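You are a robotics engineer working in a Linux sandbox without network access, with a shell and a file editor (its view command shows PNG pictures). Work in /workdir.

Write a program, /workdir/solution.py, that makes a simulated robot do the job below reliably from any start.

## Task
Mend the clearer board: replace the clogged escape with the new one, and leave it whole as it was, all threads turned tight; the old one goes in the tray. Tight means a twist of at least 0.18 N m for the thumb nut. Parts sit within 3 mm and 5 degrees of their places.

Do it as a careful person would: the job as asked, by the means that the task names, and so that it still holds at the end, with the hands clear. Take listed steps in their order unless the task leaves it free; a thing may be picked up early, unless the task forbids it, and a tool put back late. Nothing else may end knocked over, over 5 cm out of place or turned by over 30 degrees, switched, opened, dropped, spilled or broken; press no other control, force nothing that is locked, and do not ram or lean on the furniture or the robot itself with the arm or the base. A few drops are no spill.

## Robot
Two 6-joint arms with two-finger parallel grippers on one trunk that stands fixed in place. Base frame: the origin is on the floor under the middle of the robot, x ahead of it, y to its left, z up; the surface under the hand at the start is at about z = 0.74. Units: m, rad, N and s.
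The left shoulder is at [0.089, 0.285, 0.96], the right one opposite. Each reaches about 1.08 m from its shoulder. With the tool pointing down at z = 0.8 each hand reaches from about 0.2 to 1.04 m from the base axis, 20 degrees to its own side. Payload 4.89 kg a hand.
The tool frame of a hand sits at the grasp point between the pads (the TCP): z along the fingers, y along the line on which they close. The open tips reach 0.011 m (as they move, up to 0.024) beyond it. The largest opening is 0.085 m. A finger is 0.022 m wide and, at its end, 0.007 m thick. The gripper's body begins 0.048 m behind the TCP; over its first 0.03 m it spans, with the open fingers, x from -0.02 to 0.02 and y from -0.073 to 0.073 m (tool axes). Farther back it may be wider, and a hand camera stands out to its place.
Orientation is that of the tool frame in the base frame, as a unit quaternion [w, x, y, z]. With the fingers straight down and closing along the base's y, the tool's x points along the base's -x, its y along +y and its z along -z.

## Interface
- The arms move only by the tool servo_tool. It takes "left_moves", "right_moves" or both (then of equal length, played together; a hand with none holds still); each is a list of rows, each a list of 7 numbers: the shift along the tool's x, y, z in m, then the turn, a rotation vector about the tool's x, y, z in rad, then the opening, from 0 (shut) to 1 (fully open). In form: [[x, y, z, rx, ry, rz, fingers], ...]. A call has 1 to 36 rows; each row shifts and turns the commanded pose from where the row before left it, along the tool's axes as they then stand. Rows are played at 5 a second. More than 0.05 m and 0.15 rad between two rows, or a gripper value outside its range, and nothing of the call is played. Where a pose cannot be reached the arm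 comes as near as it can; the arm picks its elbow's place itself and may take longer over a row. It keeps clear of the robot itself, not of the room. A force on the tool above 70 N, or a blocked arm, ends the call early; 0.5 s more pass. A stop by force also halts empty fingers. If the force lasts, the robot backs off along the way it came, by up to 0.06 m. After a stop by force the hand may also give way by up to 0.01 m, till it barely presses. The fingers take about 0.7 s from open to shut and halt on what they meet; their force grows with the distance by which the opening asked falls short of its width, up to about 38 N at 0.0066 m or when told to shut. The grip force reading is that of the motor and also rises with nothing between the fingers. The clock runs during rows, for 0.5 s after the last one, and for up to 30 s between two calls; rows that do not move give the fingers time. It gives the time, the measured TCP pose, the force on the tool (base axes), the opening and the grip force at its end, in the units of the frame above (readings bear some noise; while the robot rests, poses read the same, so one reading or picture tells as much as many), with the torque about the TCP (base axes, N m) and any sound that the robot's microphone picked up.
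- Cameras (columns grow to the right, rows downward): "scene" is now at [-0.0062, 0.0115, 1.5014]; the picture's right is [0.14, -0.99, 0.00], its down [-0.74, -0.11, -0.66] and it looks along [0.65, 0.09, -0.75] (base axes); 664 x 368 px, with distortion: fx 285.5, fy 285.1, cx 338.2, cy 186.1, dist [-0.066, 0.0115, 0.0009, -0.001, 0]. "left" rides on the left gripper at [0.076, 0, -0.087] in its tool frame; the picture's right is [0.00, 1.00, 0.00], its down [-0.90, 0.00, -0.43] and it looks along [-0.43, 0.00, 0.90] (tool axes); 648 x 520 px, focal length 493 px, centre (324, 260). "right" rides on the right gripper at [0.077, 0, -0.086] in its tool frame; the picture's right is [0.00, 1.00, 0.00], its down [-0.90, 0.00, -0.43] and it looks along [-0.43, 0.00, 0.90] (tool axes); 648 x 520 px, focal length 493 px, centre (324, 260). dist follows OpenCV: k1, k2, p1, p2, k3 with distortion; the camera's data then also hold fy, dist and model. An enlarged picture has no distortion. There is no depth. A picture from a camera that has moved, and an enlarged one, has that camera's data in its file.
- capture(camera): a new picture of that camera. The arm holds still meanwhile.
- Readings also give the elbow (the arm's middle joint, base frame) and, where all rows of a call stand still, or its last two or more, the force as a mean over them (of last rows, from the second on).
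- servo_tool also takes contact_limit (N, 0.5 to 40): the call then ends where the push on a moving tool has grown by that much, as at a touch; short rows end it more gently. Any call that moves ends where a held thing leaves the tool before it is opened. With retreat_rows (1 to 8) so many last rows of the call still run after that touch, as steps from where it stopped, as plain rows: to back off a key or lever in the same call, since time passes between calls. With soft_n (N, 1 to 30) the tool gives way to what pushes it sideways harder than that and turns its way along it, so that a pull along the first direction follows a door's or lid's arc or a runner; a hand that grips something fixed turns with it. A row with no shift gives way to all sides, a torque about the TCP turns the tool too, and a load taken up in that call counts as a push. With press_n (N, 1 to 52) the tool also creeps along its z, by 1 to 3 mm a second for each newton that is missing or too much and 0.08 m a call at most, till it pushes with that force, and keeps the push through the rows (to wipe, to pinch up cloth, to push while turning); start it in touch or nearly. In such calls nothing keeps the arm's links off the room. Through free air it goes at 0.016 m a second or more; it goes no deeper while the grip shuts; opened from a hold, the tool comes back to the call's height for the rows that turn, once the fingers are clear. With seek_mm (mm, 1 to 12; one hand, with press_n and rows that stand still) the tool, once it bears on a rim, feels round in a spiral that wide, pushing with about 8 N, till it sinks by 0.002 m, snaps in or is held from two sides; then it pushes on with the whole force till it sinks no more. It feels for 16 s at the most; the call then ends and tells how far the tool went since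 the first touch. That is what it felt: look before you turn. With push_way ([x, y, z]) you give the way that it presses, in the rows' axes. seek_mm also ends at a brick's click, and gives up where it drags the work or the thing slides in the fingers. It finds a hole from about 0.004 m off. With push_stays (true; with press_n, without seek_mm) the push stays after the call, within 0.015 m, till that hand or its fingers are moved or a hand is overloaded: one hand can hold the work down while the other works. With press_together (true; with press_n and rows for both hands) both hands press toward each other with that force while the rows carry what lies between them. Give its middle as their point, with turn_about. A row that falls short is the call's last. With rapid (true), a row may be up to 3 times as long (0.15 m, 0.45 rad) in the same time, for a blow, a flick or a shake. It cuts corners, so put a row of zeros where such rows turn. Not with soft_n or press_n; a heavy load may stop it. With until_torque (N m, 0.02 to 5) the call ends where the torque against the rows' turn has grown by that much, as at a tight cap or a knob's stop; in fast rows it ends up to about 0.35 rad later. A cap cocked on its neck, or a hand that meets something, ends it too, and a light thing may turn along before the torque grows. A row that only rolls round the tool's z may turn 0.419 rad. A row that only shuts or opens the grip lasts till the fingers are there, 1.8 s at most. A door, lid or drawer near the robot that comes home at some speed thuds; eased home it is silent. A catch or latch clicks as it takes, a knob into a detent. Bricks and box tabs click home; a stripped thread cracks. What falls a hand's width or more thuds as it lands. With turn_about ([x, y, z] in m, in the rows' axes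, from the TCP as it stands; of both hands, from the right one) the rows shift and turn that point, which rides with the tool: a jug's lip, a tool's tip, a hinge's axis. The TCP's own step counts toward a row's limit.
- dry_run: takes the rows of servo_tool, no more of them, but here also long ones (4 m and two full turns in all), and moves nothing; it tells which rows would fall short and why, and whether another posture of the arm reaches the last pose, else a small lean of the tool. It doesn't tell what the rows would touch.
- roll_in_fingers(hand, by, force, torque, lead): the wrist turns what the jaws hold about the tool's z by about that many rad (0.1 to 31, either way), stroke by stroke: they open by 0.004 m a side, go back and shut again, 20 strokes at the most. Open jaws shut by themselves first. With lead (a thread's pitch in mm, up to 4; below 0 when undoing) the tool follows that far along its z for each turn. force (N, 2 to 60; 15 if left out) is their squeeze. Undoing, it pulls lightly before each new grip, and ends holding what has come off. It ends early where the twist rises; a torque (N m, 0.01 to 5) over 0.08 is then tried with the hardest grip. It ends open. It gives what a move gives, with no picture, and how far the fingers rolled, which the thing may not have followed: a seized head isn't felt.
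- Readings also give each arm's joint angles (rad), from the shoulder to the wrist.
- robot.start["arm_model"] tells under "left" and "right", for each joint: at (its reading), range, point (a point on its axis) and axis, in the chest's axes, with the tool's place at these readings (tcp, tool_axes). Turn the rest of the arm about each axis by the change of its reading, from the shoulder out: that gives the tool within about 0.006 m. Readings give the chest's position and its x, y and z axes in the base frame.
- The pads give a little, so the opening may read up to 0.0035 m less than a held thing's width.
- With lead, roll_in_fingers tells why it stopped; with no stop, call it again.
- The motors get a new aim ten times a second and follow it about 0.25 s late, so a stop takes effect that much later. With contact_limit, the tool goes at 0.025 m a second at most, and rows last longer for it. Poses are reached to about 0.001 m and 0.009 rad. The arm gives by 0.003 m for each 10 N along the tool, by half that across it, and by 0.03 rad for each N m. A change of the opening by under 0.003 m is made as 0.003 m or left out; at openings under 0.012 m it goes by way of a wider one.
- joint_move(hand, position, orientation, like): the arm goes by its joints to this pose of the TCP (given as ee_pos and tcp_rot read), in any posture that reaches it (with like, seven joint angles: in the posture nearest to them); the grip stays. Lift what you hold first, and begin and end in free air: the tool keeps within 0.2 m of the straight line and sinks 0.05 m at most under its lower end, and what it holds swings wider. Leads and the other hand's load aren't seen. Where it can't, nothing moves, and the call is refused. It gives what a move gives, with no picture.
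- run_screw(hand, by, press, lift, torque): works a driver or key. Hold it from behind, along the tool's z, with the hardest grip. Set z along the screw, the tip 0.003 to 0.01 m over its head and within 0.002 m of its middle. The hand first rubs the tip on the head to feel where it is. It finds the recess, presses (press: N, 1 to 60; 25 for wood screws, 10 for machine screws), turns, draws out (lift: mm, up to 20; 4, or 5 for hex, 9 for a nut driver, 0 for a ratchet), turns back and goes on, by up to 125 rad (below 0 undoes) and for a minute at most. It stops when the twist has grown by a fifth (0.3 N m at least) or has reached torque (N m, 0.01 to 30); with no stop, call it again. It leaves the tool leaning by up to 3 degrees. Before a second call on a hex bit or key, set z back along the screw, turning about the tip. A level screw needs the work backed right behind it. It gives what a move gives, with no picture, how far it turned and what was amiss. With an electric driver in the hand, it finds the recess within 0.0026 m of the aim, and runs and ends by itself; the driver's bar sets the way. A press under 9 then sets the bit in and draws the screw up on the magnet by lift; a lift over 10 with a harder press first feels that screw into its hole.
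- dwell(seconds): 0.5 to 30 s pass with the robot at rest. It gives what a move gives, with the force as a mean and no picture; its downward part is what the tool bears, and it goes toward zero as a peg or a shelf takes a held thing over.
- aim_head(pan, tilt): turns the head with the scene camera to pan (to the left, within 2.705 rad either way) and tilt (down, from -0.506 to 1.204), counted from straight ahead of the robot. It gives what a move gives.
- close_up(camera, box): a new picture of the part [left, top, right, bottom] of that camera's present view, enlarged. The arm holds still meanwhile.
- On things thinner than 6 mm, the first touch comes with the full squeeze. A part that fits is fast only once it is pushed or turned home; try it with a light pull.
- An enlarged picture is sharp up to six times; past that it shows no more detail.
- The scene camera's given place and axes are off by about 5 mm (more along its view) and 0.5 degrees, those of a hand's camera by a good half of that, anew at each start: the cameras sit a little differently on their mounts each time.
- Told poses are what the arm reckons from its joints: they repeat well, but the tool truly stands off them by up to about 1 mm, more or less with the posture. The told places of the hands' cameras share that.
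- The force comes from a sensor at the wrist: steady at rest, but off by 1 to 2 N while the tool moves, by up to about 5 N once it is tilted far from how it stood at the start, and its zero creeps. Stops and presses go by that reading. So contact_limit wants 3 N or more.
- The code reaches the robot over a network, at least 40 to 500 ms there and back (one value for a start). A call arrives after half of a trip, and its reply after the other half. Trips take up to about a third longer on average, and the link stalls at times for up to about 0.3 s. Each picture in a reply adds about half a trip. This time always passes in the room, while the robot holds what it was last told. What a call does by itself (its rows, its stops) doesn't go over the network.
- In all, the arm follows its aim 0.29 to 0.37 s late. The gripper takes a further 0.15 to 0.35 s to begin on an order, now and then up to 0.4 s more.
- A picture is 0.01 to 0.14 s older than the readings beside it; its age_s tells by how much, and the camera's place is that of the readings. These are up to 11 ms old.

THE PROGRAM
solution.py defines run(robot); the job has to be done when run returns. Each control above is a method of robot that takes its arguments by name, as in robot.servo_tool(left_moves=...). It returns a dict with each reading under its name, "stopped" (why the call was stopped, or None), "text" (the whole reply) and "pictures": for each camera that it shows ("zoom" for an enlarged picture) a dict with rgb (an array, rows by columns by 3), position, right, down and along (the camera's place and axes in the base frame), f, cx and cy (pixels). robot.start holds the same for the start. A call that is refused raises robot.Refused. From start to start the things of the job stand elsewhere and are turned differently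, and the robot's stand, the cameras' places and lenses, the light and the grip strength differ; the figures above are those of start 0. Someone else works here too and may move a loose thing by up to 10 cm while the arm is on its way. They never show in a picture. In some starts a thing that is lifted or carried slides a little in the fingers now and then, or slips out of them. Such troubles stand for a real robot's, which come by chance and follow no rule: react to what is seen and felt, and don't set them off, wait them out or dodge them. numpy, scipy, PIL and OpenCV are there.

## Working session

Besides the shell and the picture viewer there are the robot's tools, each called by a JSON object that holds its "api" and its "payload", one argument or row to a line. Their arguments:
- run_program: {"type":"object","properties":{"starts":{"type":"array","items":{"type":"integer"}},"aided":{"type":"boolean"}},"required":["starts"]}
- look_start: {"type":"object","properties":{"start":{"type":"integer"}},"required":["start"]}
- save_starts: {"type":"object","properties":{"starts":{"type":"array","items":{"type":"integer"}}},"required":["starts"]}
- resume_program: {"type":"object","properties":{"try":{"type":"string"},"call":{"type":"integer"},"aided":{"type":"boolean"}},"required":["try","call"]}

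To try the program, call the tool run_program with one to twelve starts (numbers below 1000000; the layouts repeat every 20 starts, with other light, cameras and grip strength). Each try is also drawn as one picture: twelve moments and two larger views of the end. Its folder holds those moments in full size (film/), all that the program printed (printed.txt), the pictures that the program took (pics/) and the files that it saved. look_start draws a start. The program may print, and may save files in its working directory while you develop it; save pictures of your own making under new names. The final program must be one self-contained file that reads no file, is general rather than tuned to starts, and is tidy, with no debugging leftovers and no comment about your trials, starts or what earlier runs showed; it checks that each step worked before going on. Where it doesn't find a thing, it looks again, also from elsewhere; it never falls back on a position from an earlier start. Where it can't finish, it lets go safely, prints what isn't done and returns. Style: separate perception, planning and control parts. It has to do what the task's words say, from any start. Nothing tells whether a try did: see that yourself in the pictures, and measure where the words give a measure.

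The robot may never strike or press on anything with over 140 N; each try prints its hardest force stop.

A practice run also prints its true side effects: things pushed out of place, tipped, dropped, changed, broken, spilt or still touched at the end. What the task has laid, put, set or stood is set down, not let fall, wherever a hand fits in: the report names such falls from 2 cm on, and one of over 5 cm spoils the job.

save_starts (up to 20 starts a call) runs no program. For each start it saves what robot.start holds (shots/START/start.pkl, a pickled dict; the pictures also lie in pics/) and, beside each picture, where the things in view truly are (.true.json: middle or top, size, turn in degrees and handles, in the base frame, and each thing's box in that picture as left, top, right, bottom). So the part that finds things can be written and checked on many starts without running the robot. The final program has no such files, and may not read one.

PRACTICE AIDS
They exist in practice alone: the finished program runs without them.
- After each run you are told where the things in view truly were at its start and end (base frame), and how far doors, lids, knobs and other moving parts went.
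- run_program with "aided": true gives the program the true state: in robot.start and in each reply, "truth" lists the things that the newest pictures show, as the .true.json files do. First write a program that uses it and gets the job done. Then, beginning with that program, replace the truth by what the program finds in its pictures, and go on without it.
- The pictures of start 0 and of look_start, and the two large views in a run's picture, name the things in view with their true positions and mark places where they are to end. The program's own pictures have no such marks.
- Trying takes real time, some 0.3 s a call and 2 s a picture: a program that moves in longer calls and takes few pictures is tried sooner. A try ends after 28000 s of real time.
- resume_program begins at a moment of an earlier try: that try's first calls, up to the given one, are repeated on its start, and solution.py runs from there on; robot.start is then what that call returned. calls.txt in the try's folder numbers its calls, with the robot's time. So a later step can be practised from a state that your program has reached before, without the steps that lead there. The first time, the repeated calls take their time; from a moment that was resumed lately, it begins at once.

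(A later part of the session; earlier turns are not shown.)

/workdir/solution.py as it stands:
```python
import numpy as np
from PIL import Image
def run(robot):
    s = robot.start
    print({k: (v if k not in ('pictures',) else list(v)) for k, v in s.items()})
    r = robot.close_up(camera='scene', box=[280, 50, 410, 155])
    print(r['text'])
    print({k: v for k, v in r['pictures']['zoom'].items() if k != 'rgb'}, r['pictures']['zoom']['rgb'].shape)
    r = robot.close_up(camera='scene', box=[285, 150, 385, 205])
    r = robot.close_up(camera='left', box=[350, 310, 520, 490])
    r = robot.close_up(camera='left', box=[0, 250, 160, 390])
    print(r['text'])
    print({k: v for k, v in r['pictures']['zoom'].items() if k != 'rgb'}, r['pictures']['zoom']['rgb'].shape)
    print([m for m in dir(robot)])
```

View /workdir/pics/scenes0.png

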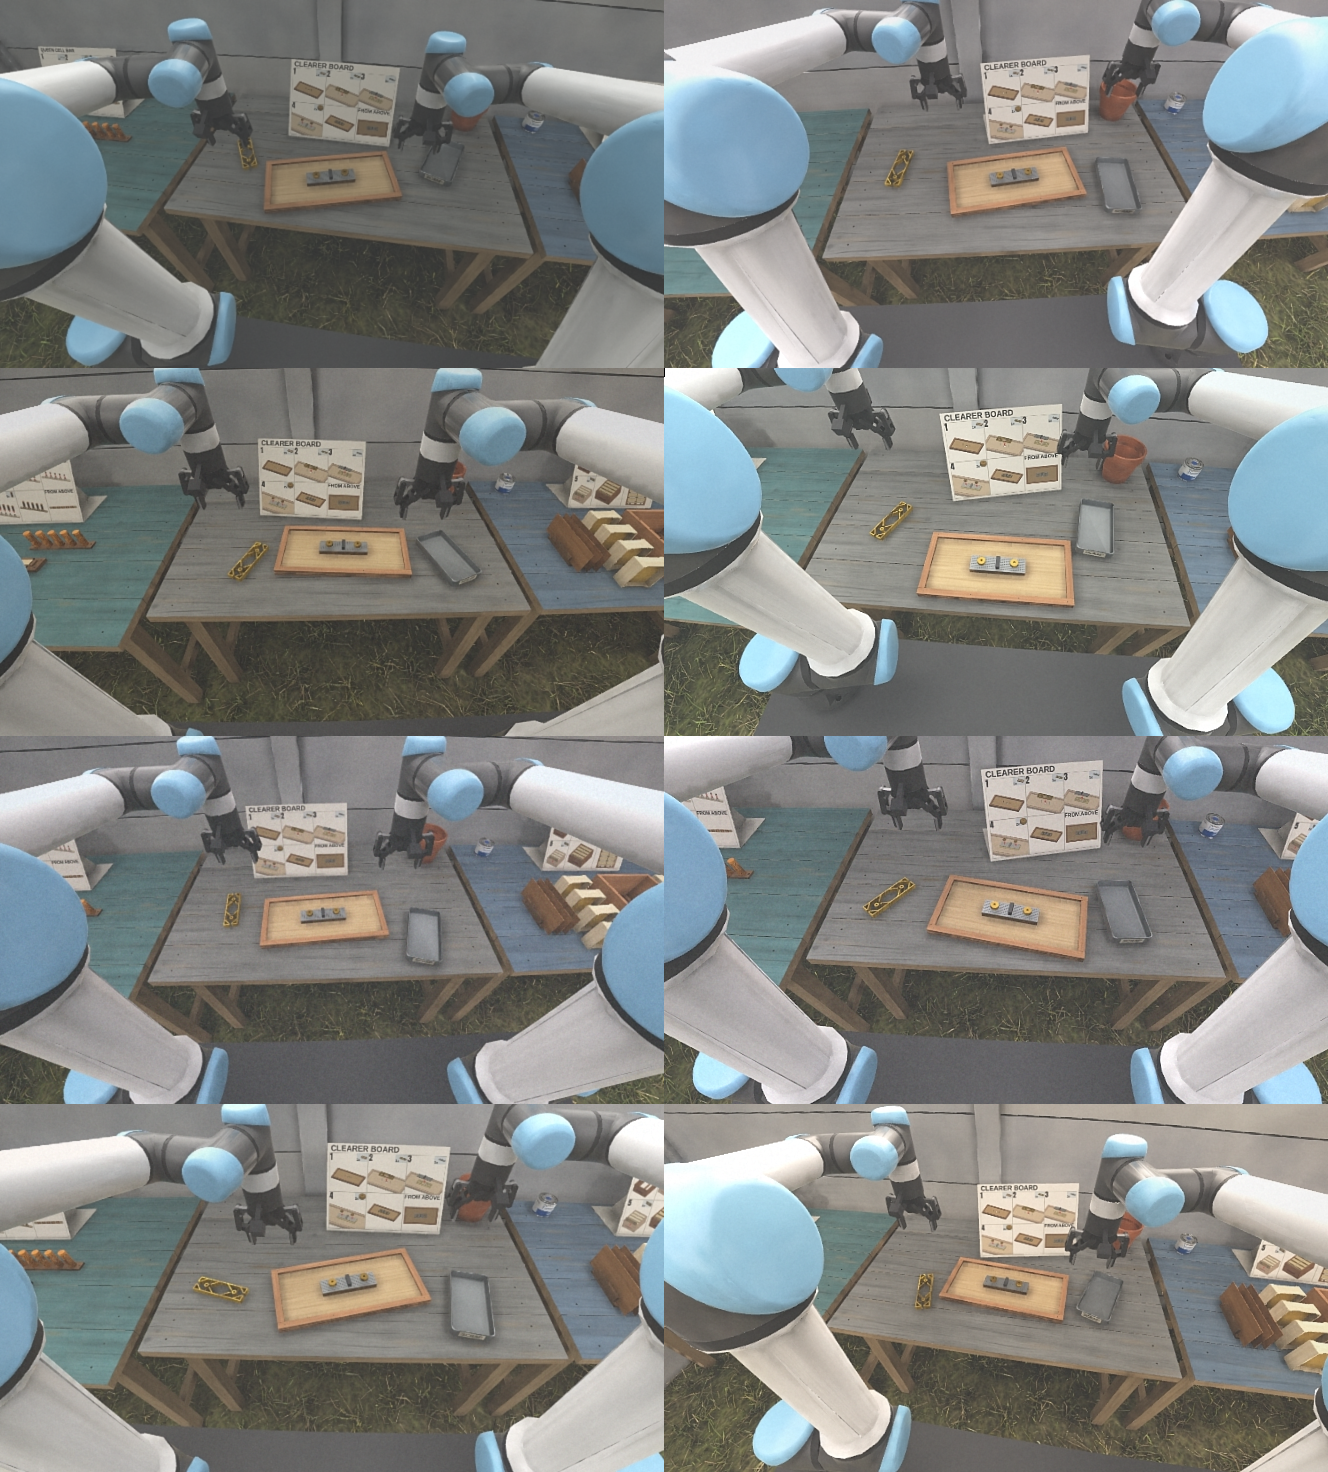

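View /workdir/pics/scenes8.png

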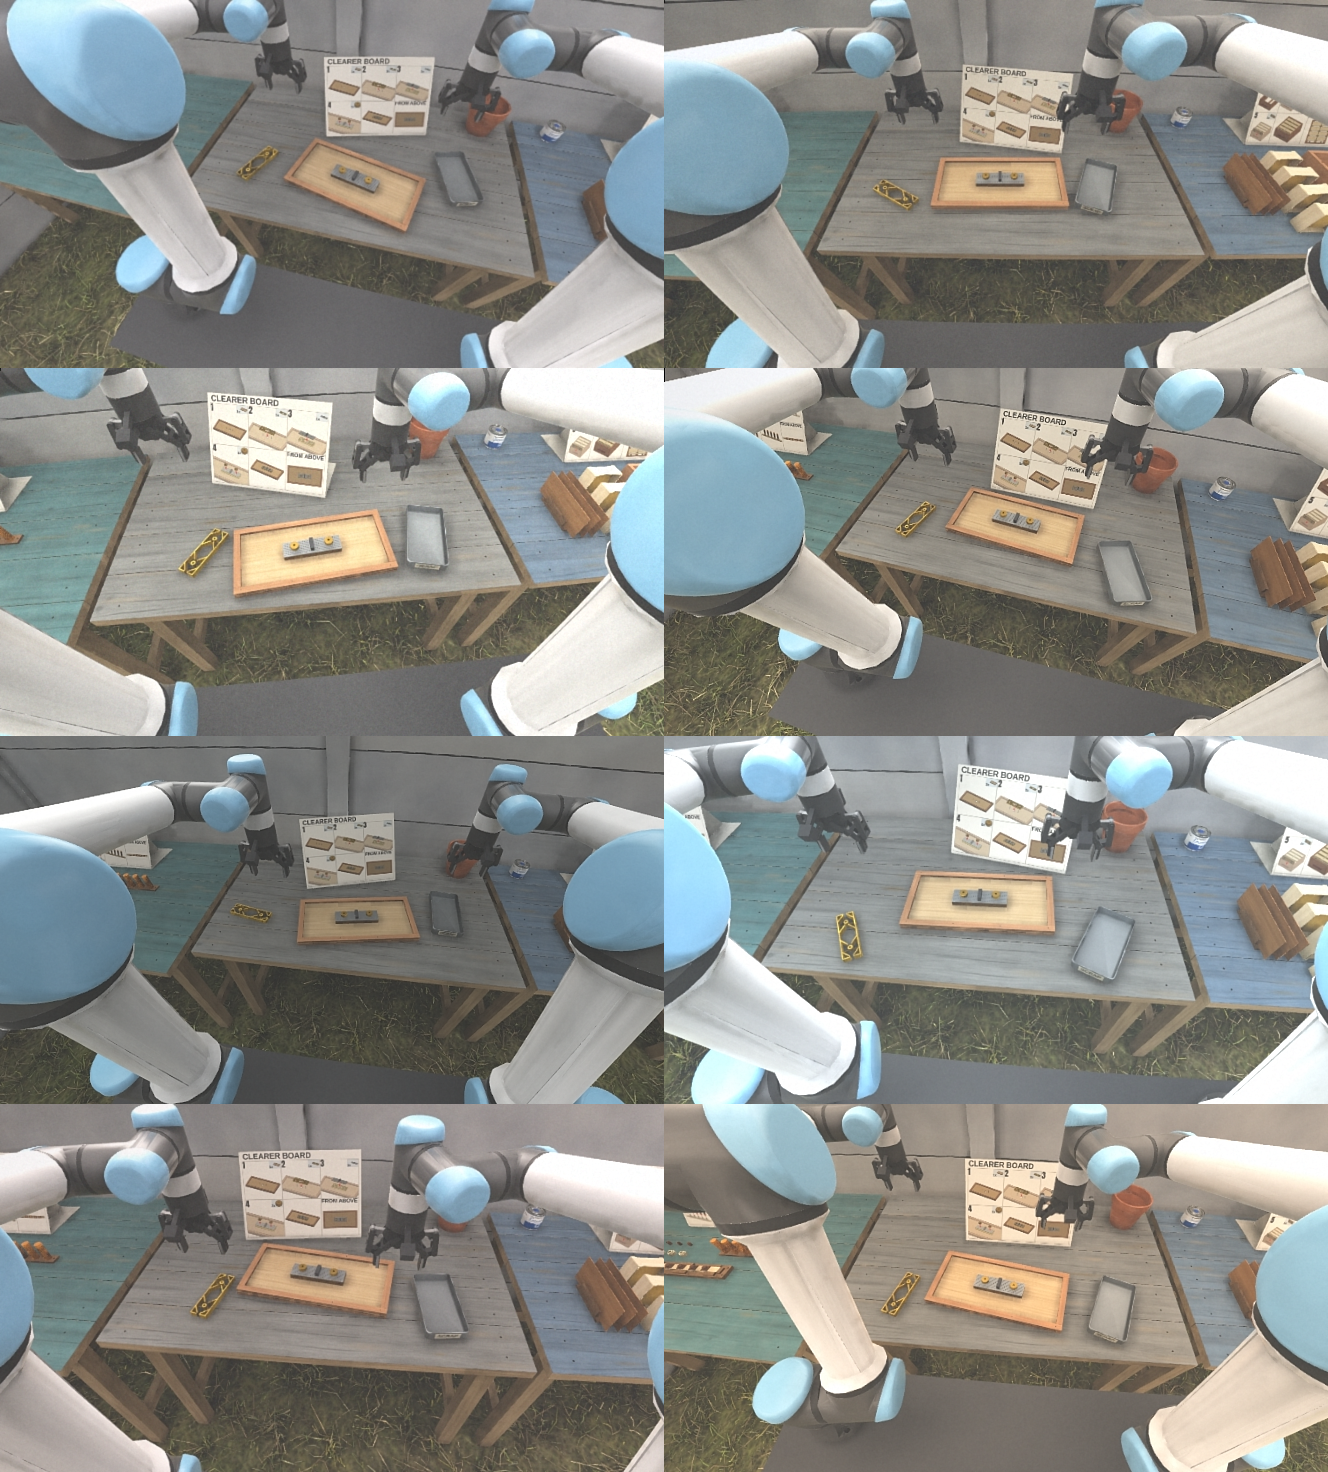

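View /workdir/pics/scenes16.png

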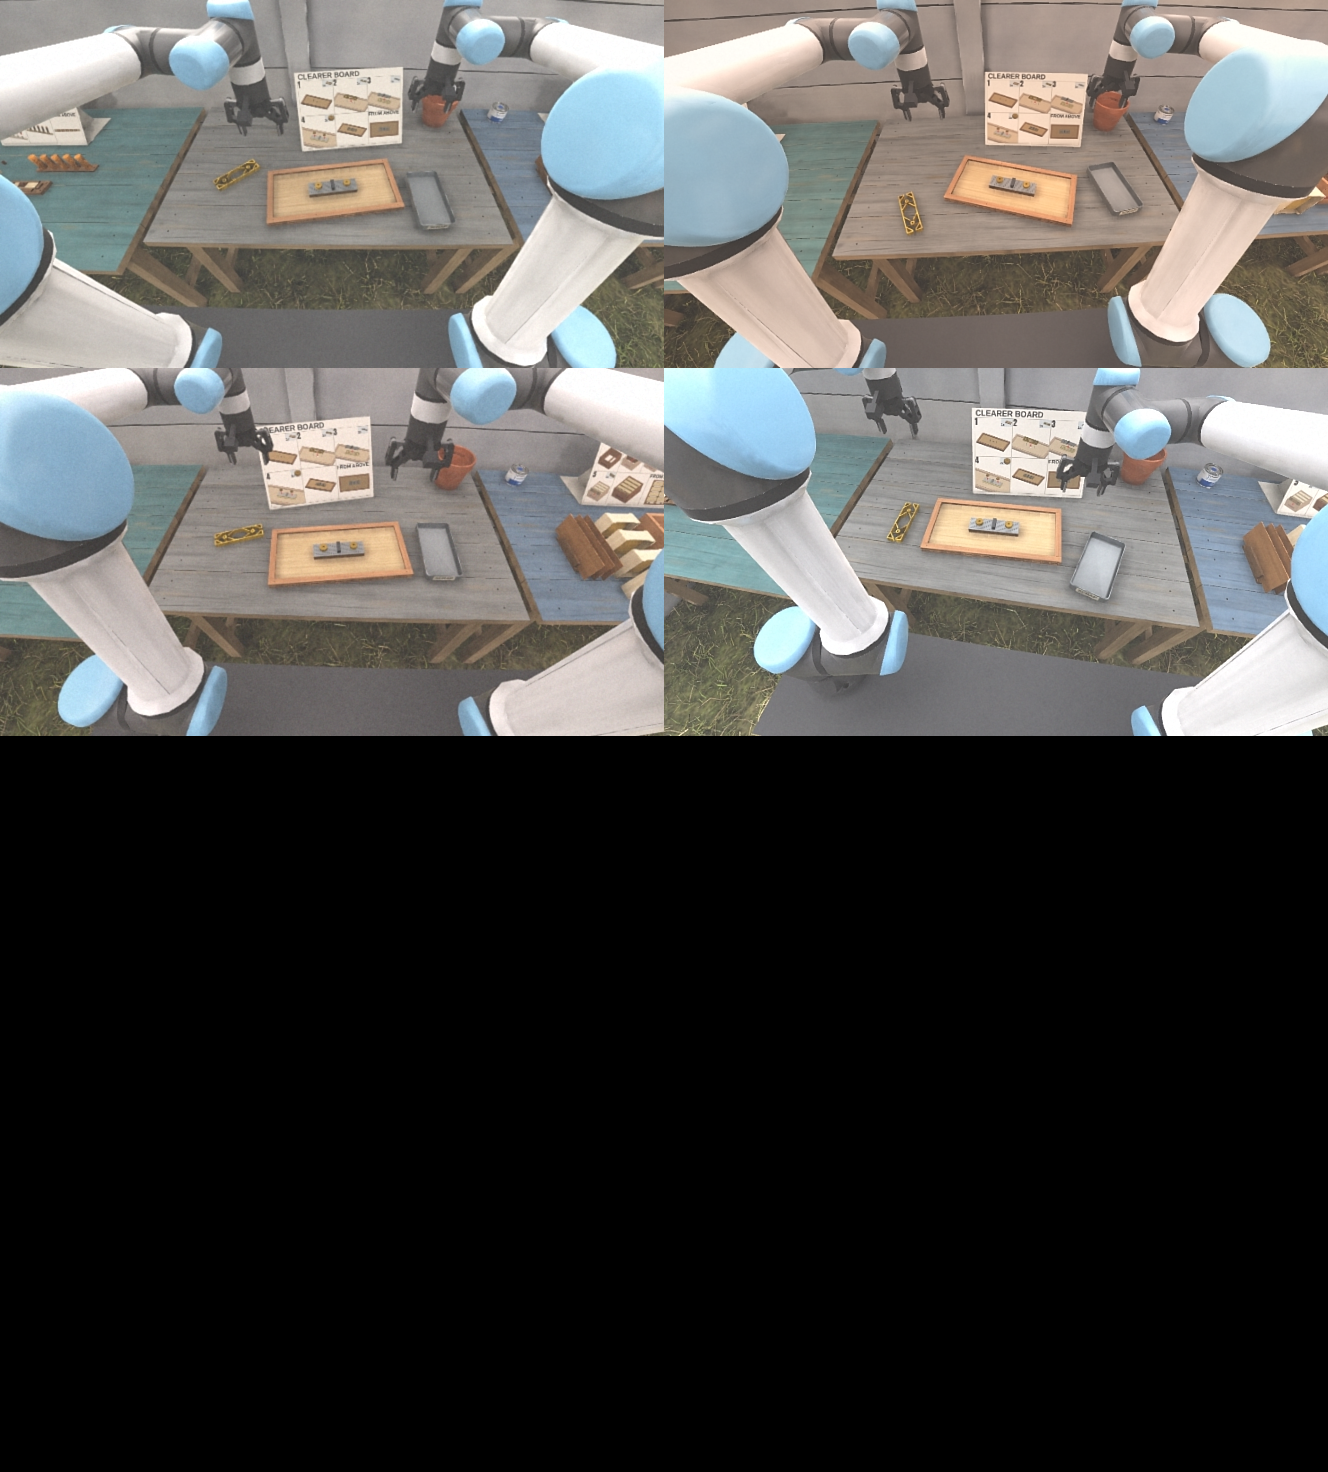

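```bash
mkdir -p /workdir/dev; cd /workdir/dev; cat > base.py <<'EOF'
import pickle
import numpy as np
import cv2
from scipy.spatial.transform import Rotation as Rot

def down(yaw):
    c, s = np.cos(yaw), np.sin(yaw)
    return np.array([[-c, -s, 0], [-s, c, 0], [0, 0, -1.0]])

class Rig:
    def __init__(self, robot):
        self.robot = robot
        self.last = robot.start
        self.grip = {h: min(1.0, robot.start[h + '_grip_width'] / 0.085) for h in ('left', 'right')}
        self.log = []
    def call(self, name, quiet=False, **kw):
        r = getattr(self.robot, name)(**kw)
        if 'left_ee_pos' in r or 'right_ee_pos' in r:
            self.last = {**self.last, **r}
        self.log.append((name, kw, r))
        if not quiet:
            h = kw.get('hand') or ('left' if 'left_moves' in kw else 'right')
            extra = [l for l in r['text'].split('\n') if not l.startswith(('left_', 'right_', 'chest', 'head', 'time_s'))]
            print(len(self.log), name, 't', r.get('time_s'), h, r.get(h + '_ee_pos'), 'yaw %.3f' % self.yaw(h), 'F', r.get(h + '_ft_force'), 'T', r.get(h + '_ft_torque'), 'w', r.get(h + '_grip_width'), r.get(h + '_grasp_force'), 'stop:', r['stopped'], extra, list(r.get('pictures', {})))
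        return r
    def pose(self, h):
        q = self.last[h + '_tcp_rot']
        return np.array(self.last[h + '_ee_pos']), Rot.from_quat([q[1], q[2], q[3], q[0]]).as_matrix()
    def yaw(self, h):
        R = self.pose(h)[1]
        return np.arctan2(-R[1, 0], -R[0, 0])
    def rows(self, h, p, R, grip=None, step=0.04, turn=0.14):
        p0, R0 = self.pose(h)
        if R is None: R = R0
        if grip is not None: self.grip[h] = grip
        rv = Rot.from_matrix(R0.T @ R).as_rotvec()
        d = np.asarray(p) - p0
        n = int(max(1, np.ceil(np.linalg.norm(d) / step), np.ceil(np.linalg.norm(rv) / turn)))
        rows = []
        for i in range(n):
            Ri = R0 @ Rot.from_rotvec(rv * i / n).as_matrix()
            rows.append([*map(float, Ri.T @ d / n), *map(float, rv / n), float(self.grip[h])])
        return rows
    def move(self, h, p, R=None, grip=None, step=0.04, turn=0.14, **kw):
        rows = self.rows(h, p, R, grip, step, turn)
        for i in range(0, len(rows), 36):
            r = self.call('servo_tool', **{h + '_moves': rows[i:i + 36]}, **kw)
            if r['stopped']: break
        return r
    def fingers(self, h, w, n=1):
        self.grip[h] = w / 0.085
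        return self.call('servo_tool', **{h + '_moves': [[0, 0, 0, 0, 0, 0, self.grip[h]]] * n})
    def zoom(self, h, P, half):
        p, R = self.pose(h)
        q = R.T @ (np.asarray(P) - p) - np.array([0.076, 0, -0.087])
        al = q @ [-0.431, 0, 0.902]; dn = q @ [-0.902, 0, -0.431]
        u, v = 324 + 493 * q[1] / al, 260 + 493 * dn / al
        hw = max(54, 493 * half / al); hh = hw * 520 / 648
        u = np.clip(u, hw, 648 - hw); v = np.clip(v, hh, 520 - hh)
        return self.call('close_up', camera=h, box=[int(u - hw), int(v - hh), int(u + hw), int(v + hh)], quiet=True)
    def save(self):
        pickle.dump(self.log, open('log.pkl', 'wb'))

def truth(s, name):
    return [t for t in s['truth'] if t['name'] == name and 'centre' in t]
EOF
cat > e1.py <<'EOF'
def run(robot):
    g = Rig(robot)
    nuts = [np.array(t['centre']) for t in truth(robot.start, 'thumb nut')]
    c = (nuts[0] + nuts[1]) / 2
    yaw = np.radians(truth(robot.start, 'clearer board')[0]['yaw'] + 90)
    g.move('right', [0.5, -0.35, 1.0], down(0))
    h = 'left'
    g.move(h, [c[0], c[1], 0.9], down(yaw))
    g.call('capture', camera=h)
    g.move(h, [c[0], c[1], 0.9], down(yaw))
    g.move(h, [c[0], c[1], 0.9], down(yaw))
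    n = nuts[0]
    g.move(h, [n[0], n[1], 0.83], down(yaw), grip=0.5)
    g.call('capture', camera=h)
    g.zoom(h, n, 0.025)
    g.fingers(h, 0.0)
    g.call('capture', camera=h)
    g.move(h, [n[0], n[1], 0.80], down(yaw), contact_limit=4, step=0.002)
    g.call('dwell', seconds=0.5)
    g.call('capture', camera=h)
    g.move(h, [n[0], n[1], 0.83], down(yaw))
    g.fingers(h, 0.036)
    g.move(h, [n[0], n[1], 0.78], down(yaw), contact_limit=4, step=0.002)
    g.call('capture', camera=h)
    p = g.pose(h)[0]
    g.move(h, p + [0, 0, 0.004], down(yaw))
    g.fingers(h, 0.024)
    g.call('capture', camera=h)
    r = g.call('roll_in_fingers', hand=h, by=-12, force=30, torque=0.6, lead=-1)
    print(r['text'])
    g.call('capture', camera=h)
    g.save()
EOF
cat base.py e1.py > ../solution.py
```

```text
(no output)
```

{"api": "run_program", "payload": {
  "starts": [0],
  "aided": true
}}

```text
start 0: the program ran to its end; ended at 99 s after 22 calls; force stops 0; side effects: none; picture: runs/003_start0/film.png
truly, at the start (base frame, m): clearer board middle [0.672, 0.137, 0.761], turned -74.0 degrees; new escape middle [0.768, 0.486, 0.748], turned 28.0 degrees; perforated cover middle [0.672, 0.137, 0.778], turned -74.0 degrees; thumb nut middle [0.659, 0.185, 0.78], turned -74.0 degrees; thumb nut middle [0.685, 0.089, 0.78], turned -74.0 degrees; clogged escape middle [0.672, 0.137, 0.762], turned -74.0 degrees; tray top [0.83, -0.271, 0.744], turned -110.0 degrees; tray middle [0.83, -0.271, 0.756], turned -110.0 degrees
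truly, at the end (base frame, m): clearer board middle [0.672, 0.137, 0.761], turned -74.0 degrees; new escape middle [0.768, 0.486, 0.748], turned 28.0 degrees; perforated cover middle [0.672, 0.137, 0.778], turned -74.0 degrees; thumb nut middle [0.659, 0.185, 0.781], turned -108.0 degrees; thumb nut middle [0.685, 0.089, 0.78], turned -74.0 degrees; clogged escape middle [0.672, 0.137, 0.762], turned -74.0 degrees; tray top [0.83, -0.271, 0.744], turned -110.0 degrees; leaflet middle [0.996, 0.142, 0.873], turned -91.0 degrees; tray middle [0.83, -0.271, 0.756], turned -110.0 degrees
 stop: None ["left joints allow a turn about the tool's z of: [3.491, -2.618]"] []
15 servo_tool t 21.6 left [0.6594, 0.1853, 0.8298] yaw 0.277 F [0.0, -0.1, -1.0] T [0.0, 0.01, 0.01] w 0.036 0.0 stop: None ["left joints allow a turn about the tool's z of: [3.491, -2.618]"] []
16 servo_tool t 26.4 left [0.6592, 0.1848, 0.7951] yaw 0.277 F [0.5, 0.0, 0.0] T [0.02, 0.06, 0.02] w 0.036 0.2 stop: stopped in row 20 (left hand): the force on the tool changed by as much as was asked; the commanded pose now lies on the row's line, as far along as the tool got ["left joints allow a turn about the tool's z of: [3.491, -2.618]", "stopped in row 20 (left hand): the force on the tool changed by as much as was asked; the commanded pose now lies on the row's line, as far along as the tool got"] []
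17 capture t None right None yaw -0.000 F None T None w None None stop: None ['taken'] ['left']
18 servo_tool t 28.1 left [0.659, 0.1848, 0.7989] yaw 0.277 F [0.2, 0.0, -0.4] T [0.01, 0.04, 0.0] w 0.036 0.1 stop: None ["left joints allow a turn about the tool's z of: [3.491, -2.618]"] []
19 servo_tool t 29.8 left [0.659, 0.185, 0.799] yaw 0.285 F [0.4, 0.6, -0.6] T [0.04, 0.02, -0.01] w 0.026 16.8 stop: None ["left joints allow a turn about the tool's z of: [3.491, -2.618]"] []
20 capture t None right None yaw -0.000 F None T None w None None stop: None ['taken'] ['left']
21 roll_in_fingers t 98.2 left [0.659, 0.1851, 0.8005] yaw -0.287 F [0.4, 0.6, -0.2] T [-0.07, 0.06, 0.02] w 0.0388 0.1 stop: None ['fingers rolled: -12.008', 'strokes: 6'] []
time_s: 98.2
left_ee_pos: [0.659, 0.1851, 0.8005]
left_tcp_rot: [0.004, 0.143, 0.99, 0.005]
left_ft_force: [0.4, 0.6, -0.2]
left_mean force: [0.25, 0.37, -0.63]
left_ft_torque: [-0.07, 0.06, 0.02]
left_grip_width: 0.0388
left_grasp_force: 0.1
left_joint angles: [0.168, 0.606, 0.0, 1.717, 2.33, 1.58, -0.12]
left_elbow: [0.2969, 0.3731, 1.3101]
right_ee_pos: [0.4999, -0.35, 0.9997]
right_tcp_rot: [-0.001, 0.0, 1.0, 0.0]
right_ft_force: [0.0, 0.3, -0.1]
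right_mean force: [0.22, 0.21, -0.2]
right_ft_torque: [-0.04, -0.01, 0.0]
right_grip_width: 0.0853
right_grasp_force: 0.0
right_joint angles: [-0.148, -0.096, 0.0, 2.035, 1.939, 1.571, -0.148]
right_elbow: [0.0209, -0.407, 1.383]
chest position: [0.0001, -0.0001, 0.96]
chest axes: [[1.0, 0.0, 0.0], [0.0, 1.0, 0.0], [0.0, 0.0, 1.0]]
head pan, tilt: [0.143, 0.848]
fingers rolled: -12.008
strokes: 6
22 capture t None right None yaw -0.000 F None T None w None None stop: None ['taken'] ['left']
```

```bash
cd /workdir; cut -c1-200 runs/003_start0/printed.txt | head -22; ls runs/003_start0 runs/003_start0/pics; cat > dev/mont.py <<'EOF'
import sys
from PIL import Image, ImageDraw
def mont(files, out, cols=3, w=480):
    ims=[Image.open(f).convert('RGB') for f in files]
    h=int(w*520/648)
    rows=(len(ims)+cols-1)//cols
    M=Image.new('RGB',(cols*w,rows*h))
    for i,(f,im) in enumerate(zip(files,ims)):
        im.thumbnail((w,h)); d=ImageDraw.Draw(im); d.text((3,3),'/'.join(f.split('/')[-3:]).replace('/pics',''),fill=(255,255,0))
        M.paste(im,((i%cols)*w,(i//cols)*h))
    M.save(out)
if __name__=='__main__':
    mont(sys.argv[3:], '/workdir/pics/m.png', int(sys.argv[1]), int(sys.argv[2]))
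EOF
python3 dev/mont.py 3 540 $(ls runs/003_start0/pics/*.png | tail -n +4)
```

```text
1 servo_tool t 2.2 right [0.4995, -0.3498, 0.9997] yaw -0.000 F [0.3, 0.0, -0.1] T [0.0, 0.03, 0.02] w 0.0853 0.1 stop: None ["right joints allow a turn about the tool's z of: [3.142, -2.793]"] []
2 servo_tool t 5.1 left [0.672, 0.1367, 0.9003] yaw 0.281 F [-0.4, 0.5, -0.6] T [-0.08, -0.04, 0.01] w 0.0853 0.2 stop: None ["left joints allow a turn about the tool's z of: [3.491, -2.443]"] []
3 capture t None right None yaw -0.002 F None T None w None None stop: None ['taken'] ['left']
4 servo_tool t 6.8 left [0.6718, 0.1369, 0.9004] yaw 0.281 F [-0.2, 0.3, -0.8] T [-0.05, -0.02, 0.01] w 0.0853 0.1 stop: None ["left joints allow a turn about the tool's z of: [3.491, -2.443]"] []
5 servo_tool t 7.9 left [0.6716, 0.1371, 0.8992] yaw 0.275 F [0.0, 0.1, -0.7] T [-0.03, 0.02, 0.01] w 0.0853 0.1 stop: None ["left joints allow a turn about the tool's z of: [3.491, -2.443]"] []
6 servo_tool t 10.2 left [0.659, 0.1851, 0.8307] yaw 0.283 F [-0.1, 0.1, -0.5] T [0.0, 0.01, 0.01] w 0.0423 0.1 stop: None ["left joints allow a turn about the tool's z of: [3.491, -2.618]"] []
7 capture t None right None yaw -0.000 F None T None w None None stop: None ['taken'] ['left']
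9 servo_tool t 13.0 left [0.659, 0.1851, 0.8307] yaw 0.283 F [0.2, 0.0, -0.7] T [0.01, 0.04, 0.0] w 0.0 28.5 stop: None ["left joints allow a turn about the tool's z of: [3.491, -2.618]"] []
10 capture t None right None yaw -0.000 F None T None w None None stop: None ['taken'] ['left']
11 servo_tool t 16.8 left [0.659, 0.1852, 0.8113] yaw 0.283 F [0.6, 0.1, -0.3] T [-0.01, 0.08, 0.01] w 0.0 28.7 stop: stopped in row 12 (left hand): the force on the tool changed by as much as was ask
12 dwell t 18.1 right [0.4999, -0.35, 0.9997] yaw -0.000 F [0.5, 0.0, 0.1] T [-0.01, 0.06, 0.01] w 0.0853 0.0 stop: None [] []
13 capture t None right None yaw -0.000 F None T None w None None stop: None ['taken'] ['left']
14 servo_tool t 19.8 left [0.6593, 0.1854, 0.8297] yaw 0.275 F [-0.3, 0.2, -1.2] T [-0.03, -0.03, 0.01] w 0.0 28.6 stop: None ["left joints allow a turn about the tool's z of: [3.491, -2.618]"] []
15 servo_tool t 21.6 left [0.6594, 0.1853, 0.8298] yaw 0.277 F [0.0, -0.1, -1.0] T [0.0, 0.01, 0.01] w 0.036 0.0 stop: None ["left joints allow a turn about the tool's z of: [3.491, -2.618]"] []
16 servo_tool t 26.4 left [0.6592, 0.1848, 0.7951] yaw 0.277 F [0.5, 0.0, 0.0] T [0.02, 0.06, 0.02] w 0.036 0.2 stop: stopped in row 20 (left hand): the force on the tool changed by as much as was ask
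17 capture t None right None yaw -0.000 F None T None w None None stop: None ['taken'] ['left']
18 servo_tool t 28.1 left [0.659, 0.1848, 0.7989] yaw 0.277 F [0.2, 0.0, -0.4] T [0.01, 0.04, 0.0] w 0.036 0.1 stop: None ["left joints allow a turn about the tool's z of: [3.491, -2.618]"] []
19 servo_tool t 29.8 left [0.659, 0.185, 0.799] yaw 0.285 F [0.4, 0.6, -0.6] T [0.04, 0.02, -0.01] w 0.026 16.8 stop: None ["left joints allow a turn about the tool's z of: [3.491, -2.618]"] []
20 capture t None right None yaw -0.000 F None T None w None None stop: None ['taken'] ['left']
21 roll_in_fingers t 98.2 left [0.659, 0.1851, 0.8005] yaw -0.287 F [0.4, 0.6, -0.2] T [-0.07, 0.06, 0.02] w 0.0388 0.1 stop: None ['fingers rolled: -12.008', 'strokes: 6'] []
time_s: 98.2
left_ee_pos: [0.659, 0.1851, 0.8005]
runs/003_start0:
calls.txt
film
film.png
log.pkl
pics
printed.txt
solution.py

runs/003_start0/pics:
000_left.json
000_left.png
000_right.json
000_right.png
000_scene.json
000_scene.png
004_left.json
004_left.png
009_left.json
009_left.png
010_zoom.json
010_zoom.png
012_left.json
012_left.png
016_left.json
016_left.png
021_left.json
021_left.png
024_left.json
024_left.png
027_left.json
027_left.png
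```

View /workdir/pics/m.png

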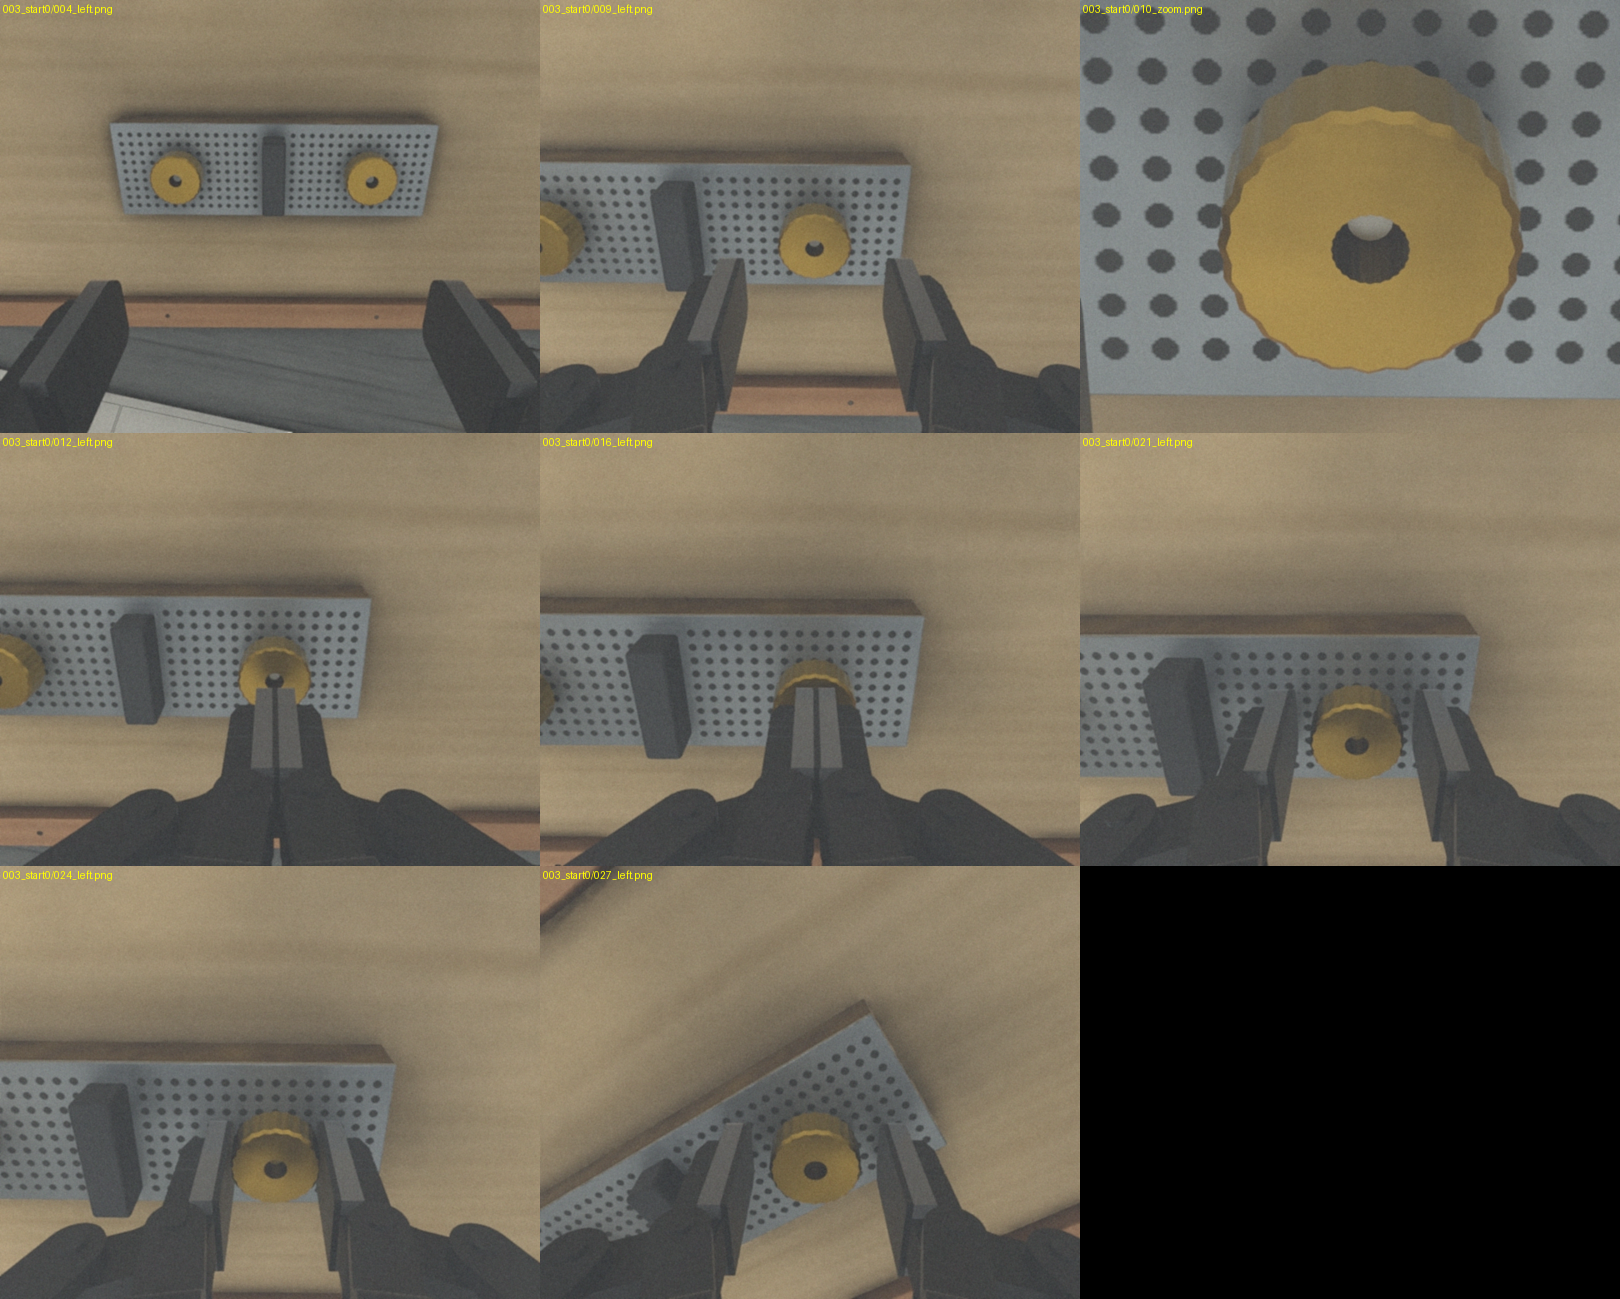

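```bash
cd /workdir/dev; sed -i "s/        if not quiet:/        if not quiet and name not in ('capture', 'close_up'):/; s/if not l.startswith(('left_', 'right_', 'chest', 'head', 'time_s'))\]/if not l.startswith(('left_', 'right_', 'chest', 'head', 'time_s', 'left joints', 'right joints', 'stopped in'))]/; s/'stop:', r\['stopped'\], extra, list(r.get('pictures', {})))/'j7', r.get(h + '_joint angles', [0])[-1], 'stop:', (r['stopped'] or '')[:110], extra)/" base.py
cat > e2.py <<'EOF'
def run(robot):
    g = Rig(robot)
    h = 'left'
    p, R = g.pose(h)
    def roll(a, lead, w, **kw):
        n = int(np.ceil(abs(a) / 0.41))
        g.grip[h] = w / 0.085
        return g.call('servo_tool', left_moves=[[0, 0, lead * a / n / 2 / np.pi, 0, 0, a / n, w / 0.085]] * n, **kw)
    for k in range(11):
        j = g.last['left_joint angles'][-1]
        roll(2.7 + j if k == 0 else 5.4, 0, 0.036) if False else None
        j = g.last['left_joint angles'][-1]
        if k == 0:
            roll(0.4, 0, 0.036)
            sgn = np.sign(g.last['left_joint angles'][-1] - j)
            print('sgn', sgn)
            j = g.last['left_joint angles'][-1]
        roll(2.7 - sgn * j, 0, 0.036)
        g.fingers(h, 0.022)
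        roll(-5.4, 0.001, 0.022)
        z0 = g.pose(h)[0][2]
        r = g.call('servo_tool', left_moves=[[0, 0, -0.001, 0, 0, 0, g.grip[h]]] * 2 + [[0, 0, 0, 0, 0, 0, g.grip[h]]] * 2)
        print('pull', g.pose(h)[0][2] - z0, r.get('left_mean force'))
        if r['left_ft_force'][2] > -2.5:
            print('free'); break
        g.call('servo_tool', left_moves=[[0, 0, 0.002, 0, 0, 0, g.grip[h]]])
        g.fingers(h, 0.036)
    g.call('capture', camera=h)
    g.save()
EOF
cat base.py e2.py > ../solution.py
```

```text
(no output)
```

{"api": "resume_program", "payload": {
  "try": "003_start0",
  "call": 21,
  "aided": true
}}

```text
start 0: the program ran to its end; ended at 172 s after 30 calls; force stops 0; side effects: cb nut0 is still touched; picture: runs/004_start0/film.png
truly, at the start (base frame, m): clearer board middle [0.672, 0.137, 0.761], turned -74.0 degrees; new escape middle [0.768, 0.486, 0.748], turned 28.0 degrees; perforated cover middle [0.672, 0.137, 0.778], turned -74.0 degrees; thumb nut middle [0.659, 0.185, 0.78], turned -74.0 degrees; thumb nut middle [0.685, 0.089, 0.78], turned -74.0 degrees; clogged escape middle [0.672, 0.137, 0.762], turned -74.0 degrees; tray top [0.83, -0.271, 0.744], turned -110.0 degrees; tray middle [0.83, -0.271, 0.756], turned -110.0 degrees
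truly, at the end (base frame, m): clearer board middle [0.672, 0.137, 0.761], turned -74.0 degrees; new escape middle [0.768, 0.486, 0.748], turned 28.0 degrees; perforated cover middle [0.672, 0.137, 0.778], turned -74.0 degrees; thumb nut middle [0.659, 0.185, 0.788], turned -10.0 degrees; thumb nut middle [0.686, 0.089, 0.78], turned -74.0 degrees; clogged escape middle [0.672, 0.137, 0.762], turned -74.0 degrees; tray top [0.83, -0.271, 0.744], turned -110.0 degrees; leaflet middle [0.996, 0.142, 0.873], turned -91.0 degrees; tray middle [0.83, -0.271, 0.756], turned -110.0 degrees
 0.4, -5.9] T [-0.01, 0.05, -0.02] w 0.026 17.5 j7 2.698 stop:  []
13 servo_tool t 130.1 left [0.6585, 0.1853, 0.8018] yaw 2.532 F [0.4, -0.2, -0.5] T [0.03, 0.06, 0.0] w 0.036 0.1 j7 2.698 stop:  []
14 servo_tool t 133.9 left [0.6589, 0.1855, 0.8032] yaw -2.865 F [0.0, -0.5, -0.8] T [0.08, -0.01, 0.01] w 0.036 0.0 j7 -2.695 stop:  []
15 servo_tool t 135.7 left [0.6592, 0.1854, 0.8032] yaw -2.863 F [0.2, -0.2, -0.5] T [0.05, 0.01, -0.01] w 0.0252 17.9 j7 -2.695 stop:  []
16 servo_tool t 140.3 left [0.6595, 0.1851, 0.8042] yaw 2.532 F [0.9, 0.3, -0.3] T [-0.02, 0.08, -0.01] w 0.0252 17.8 j7 2.7 stop:  []
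17 servo_tool t 142.1 left [0.6591, 0.185, 0.8058] yaw 2.532 F [-0.3, -0.1, -6.7] T [0.04, 0.0, -0.03] w 0.0252 18.0 j7 2.7 stop:  []
pull 0.0015999999999999348 [-0.11, 0.04, -5.67]
18 servo_tool t 143.3 left [0.659, 0.185, 0.8042] yaw 2.532 F [-0.6, 0.4, -3.9] T [-0.09, -0.02, -0.02] w 0.0252 18.3 j7 2.698 stop:  []
19 servo_tool t 146.2 left [0.6591, 0.1852, 0.8033] yaw 2.532 F [0.4, 0.3, -0.1] T [-0.03, 0.07, 0.0] w 0.0364 0.0 j7 2.7 stop:  []
20 servo_tool t 149.9 left [0.6588, 0.1852, 0.8047] yaw -2.863 F [-0.1, 0.1, -0.9] T [-0.01, 0.0, 0.0] w 0.0364 0.1 j7 -2.697 stop:  []
21 servo_tool t 151.5 left [0.659, 0.1854, 0.8049] yaw -2.861 F [-0.3, -0.1, -0.2] T [0.02, -0.05, 0.0] w 0.0256 18.7 j7 -2.691 stop:  []
22 servo_tool t 156.1 left [0.6589, 0.1854, 0.8057] yaw 2.540 F [-0.6, 0.6, -1.0] T [0.0, -0.01, 0.04] w 0.0252 18.7 j7 2.709 stop:  []
23 servo_tool t 157.8 left [0.6589, 0.1854, 0.8057] yaw 2.540 F [0.3, 0.1, -3.9] T [-0.03, 0.01, 0.04] w 0.0252 18.3 j7 2.709 stop:  []
pull 0.0 [0.51, -0.11, -3.6]
24 servo_tool t 159.0 left [0.6589, 0.1854, 0.8057] yaw 2.540 F [-1.0, 0.1, -0.6] T [0.02, 0.03, 0.03] w 0.0252 18.7 j7 2.709 stop:  []
25 servo_tool t 160.6 left [0.6589, 0.1854, 0.8057] yaw 2.540 F [-0.2, -0.3, -0.7] T [0.07, -0.04, 0.01] w 0.0364 0.0 j7 2.709 stop:  []
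26 servo_tool t 164.4 left [0.6592, 0.1853, 0.806] yaw -2.875 F [-0.1, 0.2, -0.4] T [0.0, -0.02, 0.01] w 0.0364 0.1 j7 -2.709 stop:  []
27 servo_tool t 165.9 left [0.6592, 0.1854, 0.806] yaw -2.873 F [0.0, 0.3, -0.4] T [-0.01, -0.01, 0.0] w 0.026 17.9 j7 -2.707 stop:  []
28 servo_tool t 169.7 left [0.6591, 0.185, 0.8075] yaw 2.526 F [0.1, -0.3, -0.5] T [0.06, 0.02, 0.0] w 0.026 17.8 j7 2.691 stop:  []
29 servo_tool t 171.5 left [0.6592, 0.185, 0.8096] yaw 2.524 F [0.3, 0.1, -1.0] T [-0.01, 0.04, -0.02] w 0.026 18.3 j7 2.69 stop:  []
pull 0.0020999999999999908 [0.23, 0.1, -1.08]
free
```

```bash
cd /workdir; cut -c1-220 $(ls -d runs/* | tail -1)/printed.txt
```

```text
1 servo_tool t 100.0 left [0.6589, 0.185, 0.8004] yaw -0.685 F [0.4, 0.5, -0.6] T [-0.06, 0.07, 0.0] w 0.0356 0.0 j7 -0.52 stop:  []
sgn -1.0
2 servo_tool t 102.2 left [0.6588, 0.1849, 0.8003] yaw -2.871 F [-0.2, 0.2, -0.6] T [-0.05, -0.01, 0.0] w 0.0356 0.1 j7 -2.704 stop:  []
3 servo_tool t 103.8 left [0.6589, 0.185, 0.8006] yaw -2.869 F [0.0, 0.2, -1.0] T [-0.01, 0.0, -0.01] w 0.026 17.9 j7 -2.702 stop:  []
4 servo_tool t 108.4 left [0.6589, 0.1849, 0.8009] yaw 2.528 F [0.0, 0.4, -3.7] T [-0.06, 0.01, 0.0] w 0.026 17.9 j7 2.697 stop:  []
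5 servo_tool t 110.2 left [0.659, 0.1848, 0.8029] yaw 2.528 F [0.0, 0.1, -7.0] T [0.02, 0.0, 0.01] w 0.026 17.5 j7 2.697 stop:  []
pull 0.0020000000000000018 [0.04, 0.13, -6.18]
6 servo_tool t 111.4 left [0.659, 0.1852, 0.8009] yaw 2.528 F [0.3, 1.4, -6.0] T [-0.16, 0.08, 0.02] w 0.026 16.9 j7 2.695 stop:  []
7 servo_tool t 114.2 left [0.659, 0.1852, 0.7999] yaw 2.528 F [0.3, 0.1, -0.3] T [-0.02, 0.06, 0.01] w 0.036 0.2 j7 2.697 stop:  []
8 servo_tool t 118.0 left [0.6585, 0.1849, 0.8015] yaw -2.865 F [0.2, 0.0, -0.3] T [0.01, 0.04, 0.01] w 0.036 0.1 j7 -2.698 stop:  []
9 servo_tool t 119.6 left [0.6585, 0.185, 0.8015] yaw -2.863 F [0.2, 0.0, -0.5] T [0.0, 0.03, 0.01] w 0.026 17.7 j7 -2.697 stop:  []
10 servo_tool t 124.3 left [0.6585, 0.1852, 0.8028] yaw 2.532 F [0.1, -0.4, -0.6] T [0.04, 0.0, 0.0] w 0.026 18.1 j7 2.7 stop:  []
11 servo_tool t 126.0 left [0.6588, 0.1853, 0.8045] yaw 2.532 F [-0.2, -0.3, -6.7] T [0.01, -0.01, -0.02] w 0.026 17.9 j7 2.7 stop:  []
pull 0.0017000000000000348 [0.0, -0.29, -6.6]
12 servo_tool t 127.2 left [0.6587, 0.1853, 0.8029] yaw 2.532 F [-0.5, 0.4, -5.9] T [-0.01, 0.05, -0.02] w 0.026 17.5 j7 2.698 stop:  []
13 servo_tool t 130.1 left [0.6585, 0.1853, 0.8018] yaw 2.532 F [0.4, -0.2, -0.5] T [0.03, 0.06, 0.0] w 0.036 0.1 j7 2.698 stop:  []
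14 servo_tool t 133.9 left [0.6589, 0.1855, 0.8032] yaw -2.865 F [0.0, -0.5, -0.8] T [0.08, -0.01, 0.01] w 0.036 0.0 j7 -2.695 stop:  []
15 servo_tool t 135.7 left [0.6592, 0.1854, 0.8032] yaw -2.863 F [0.2, -0.2, -0.5] T [0.05, 0.01, -0.01] w 0.0252 17.9 j7 -2.695 stop:  []
16 servo_tool t 140.3 left [0.6595, 0.1851, 0.8042] yaw 2.532 F [0.9, 0.3, -0.3] T [-0.02, 0.08, -0.01] w 0.0252 17.8 j7 2.7 stop:  []
17 servo_tool t 142.1 left [0.6591, 0.185, 0.8058] yaw 2.532 F [-0.3, -0.1, -6.7] T [0.04, 0.0, -0.03] w 0.0252 18.0 j7 2.7 stop:  []
pull 0.0015999999999999348 [-0.11, 0.04, -5.67]
18 servo_tool t 143.3 left [0.659, 0.185, 0.8042] yaw 2.532 F [-0.6, 0.4, -3.9] T [-0.09, -0.02, -0.02] w 0.0252 18.3 j7 2.698 stop:  []
19 servo_tool t 146.2 left [0.6591, 0.1852, 0.8033] yaw 2.532 F [0.4, 0.3, -0.1] T [-0.03, 0.07, 0.0] w 0.0364 0.0 j7 2.7 stop:  []
20 servo_tool t 149.9 left [0.6588, 0.1852, 0.8047] yaw -2.863 F [-0.1, 0.1, -0.9] T [-0.01, 0.0, 0.0] w 0.0364 0.1 j7 -2.697 stop:  []
21 servo_tool t 151.5 left [0.659, 0.1854, 0.8049] yaw -2.861 F [-0.3, -0.1, -0.2] T [0.02, -0.05, 0.0] w 0.0256 18.7 j7 -2.691 stop:  []
22 servo_tool t 156.1 left [0.6589, 0.1854, 0.8057] yaw 2.540 F [-0.6, 0.6, -1.0] T [0.0, -0.01, 0.04] w 0.0252 18.7 j7 2.709 stop:  []
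23 servo_tool t 157.8 left [0.6589, 0.1854, 0.8057] yaw 2.540 F [0.3, 0.1, -3.9] T [-0.03, 0.01, 0.04] w 0.0252 18.3 j7 2.709 stop:  []
pull 0.0 [0.51, -0.11, -3.6]
24 servo_tool t 159.0 left [0.6589, 0.1854, 0.8057] yaw 2.540 F [-1.0, 0.1, -0.6] T [0.02, 0.03, 0.03] w 0.0252 18.7 j7 2.709 stop:  []
25 servo_tool t 160.6 left [0.6589, 0.1854, 0.8057] yaw 2.540 F [-0.2, -0.3, -0.7] T [0.07, -0.04, 0.01] w 0.0364 0.0 j7 2.709 stop:  []
26 servo_tool t 164.4 left [0.6592, 0.1853, 0.806] yaw -2.875 F [-0.1, 0.2, -0.4] T [0.0, -0.02, 0.01] w 0.0364 0.1 j7 -2.709 stop:  []
27 servo_tool t 165.9 left [0.6592, 0.1854, 0.806] yaw -2.873 F [0.0, 0.3, -0.4] T [-0.01, -0.01, 0.0] w 0.026 17.9 j7 -2.707 stop:  []
28 servo_tool t 169.7 left [0.6591, 0.185, 0.8075] yaw 2.526 F [0.1, -0.3, -0.5] T [0.06, 0.02, 0.0] w 0.026 17.8 j7 2.691 stop:  []
29 servo_tool t 171.5 left [0.6592, 0.185, 0.8096] yaw 2.524 F [0.3, 0.1, -1.0] T [-0.01, 0.04, -0.02] w 0.026 18.3 j7 2.69 stop:  []
pull 0.0020999999999999908 [0.23, 0.1, -1.08]
free
```

```bash
cd /workdir; ls runs dev; ls runs/004_start0/pics; tail -3 runs/004_start0/calls.txt
```

```text
dev:
base.py
e1.py
e2.py
mont.py

runs:
002_start0
003_start0
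004_start0
066_left.json
066_left.png
49 169.7 s servo_tool
50 171.5 s servo_tool
51 171.8 s capture
```

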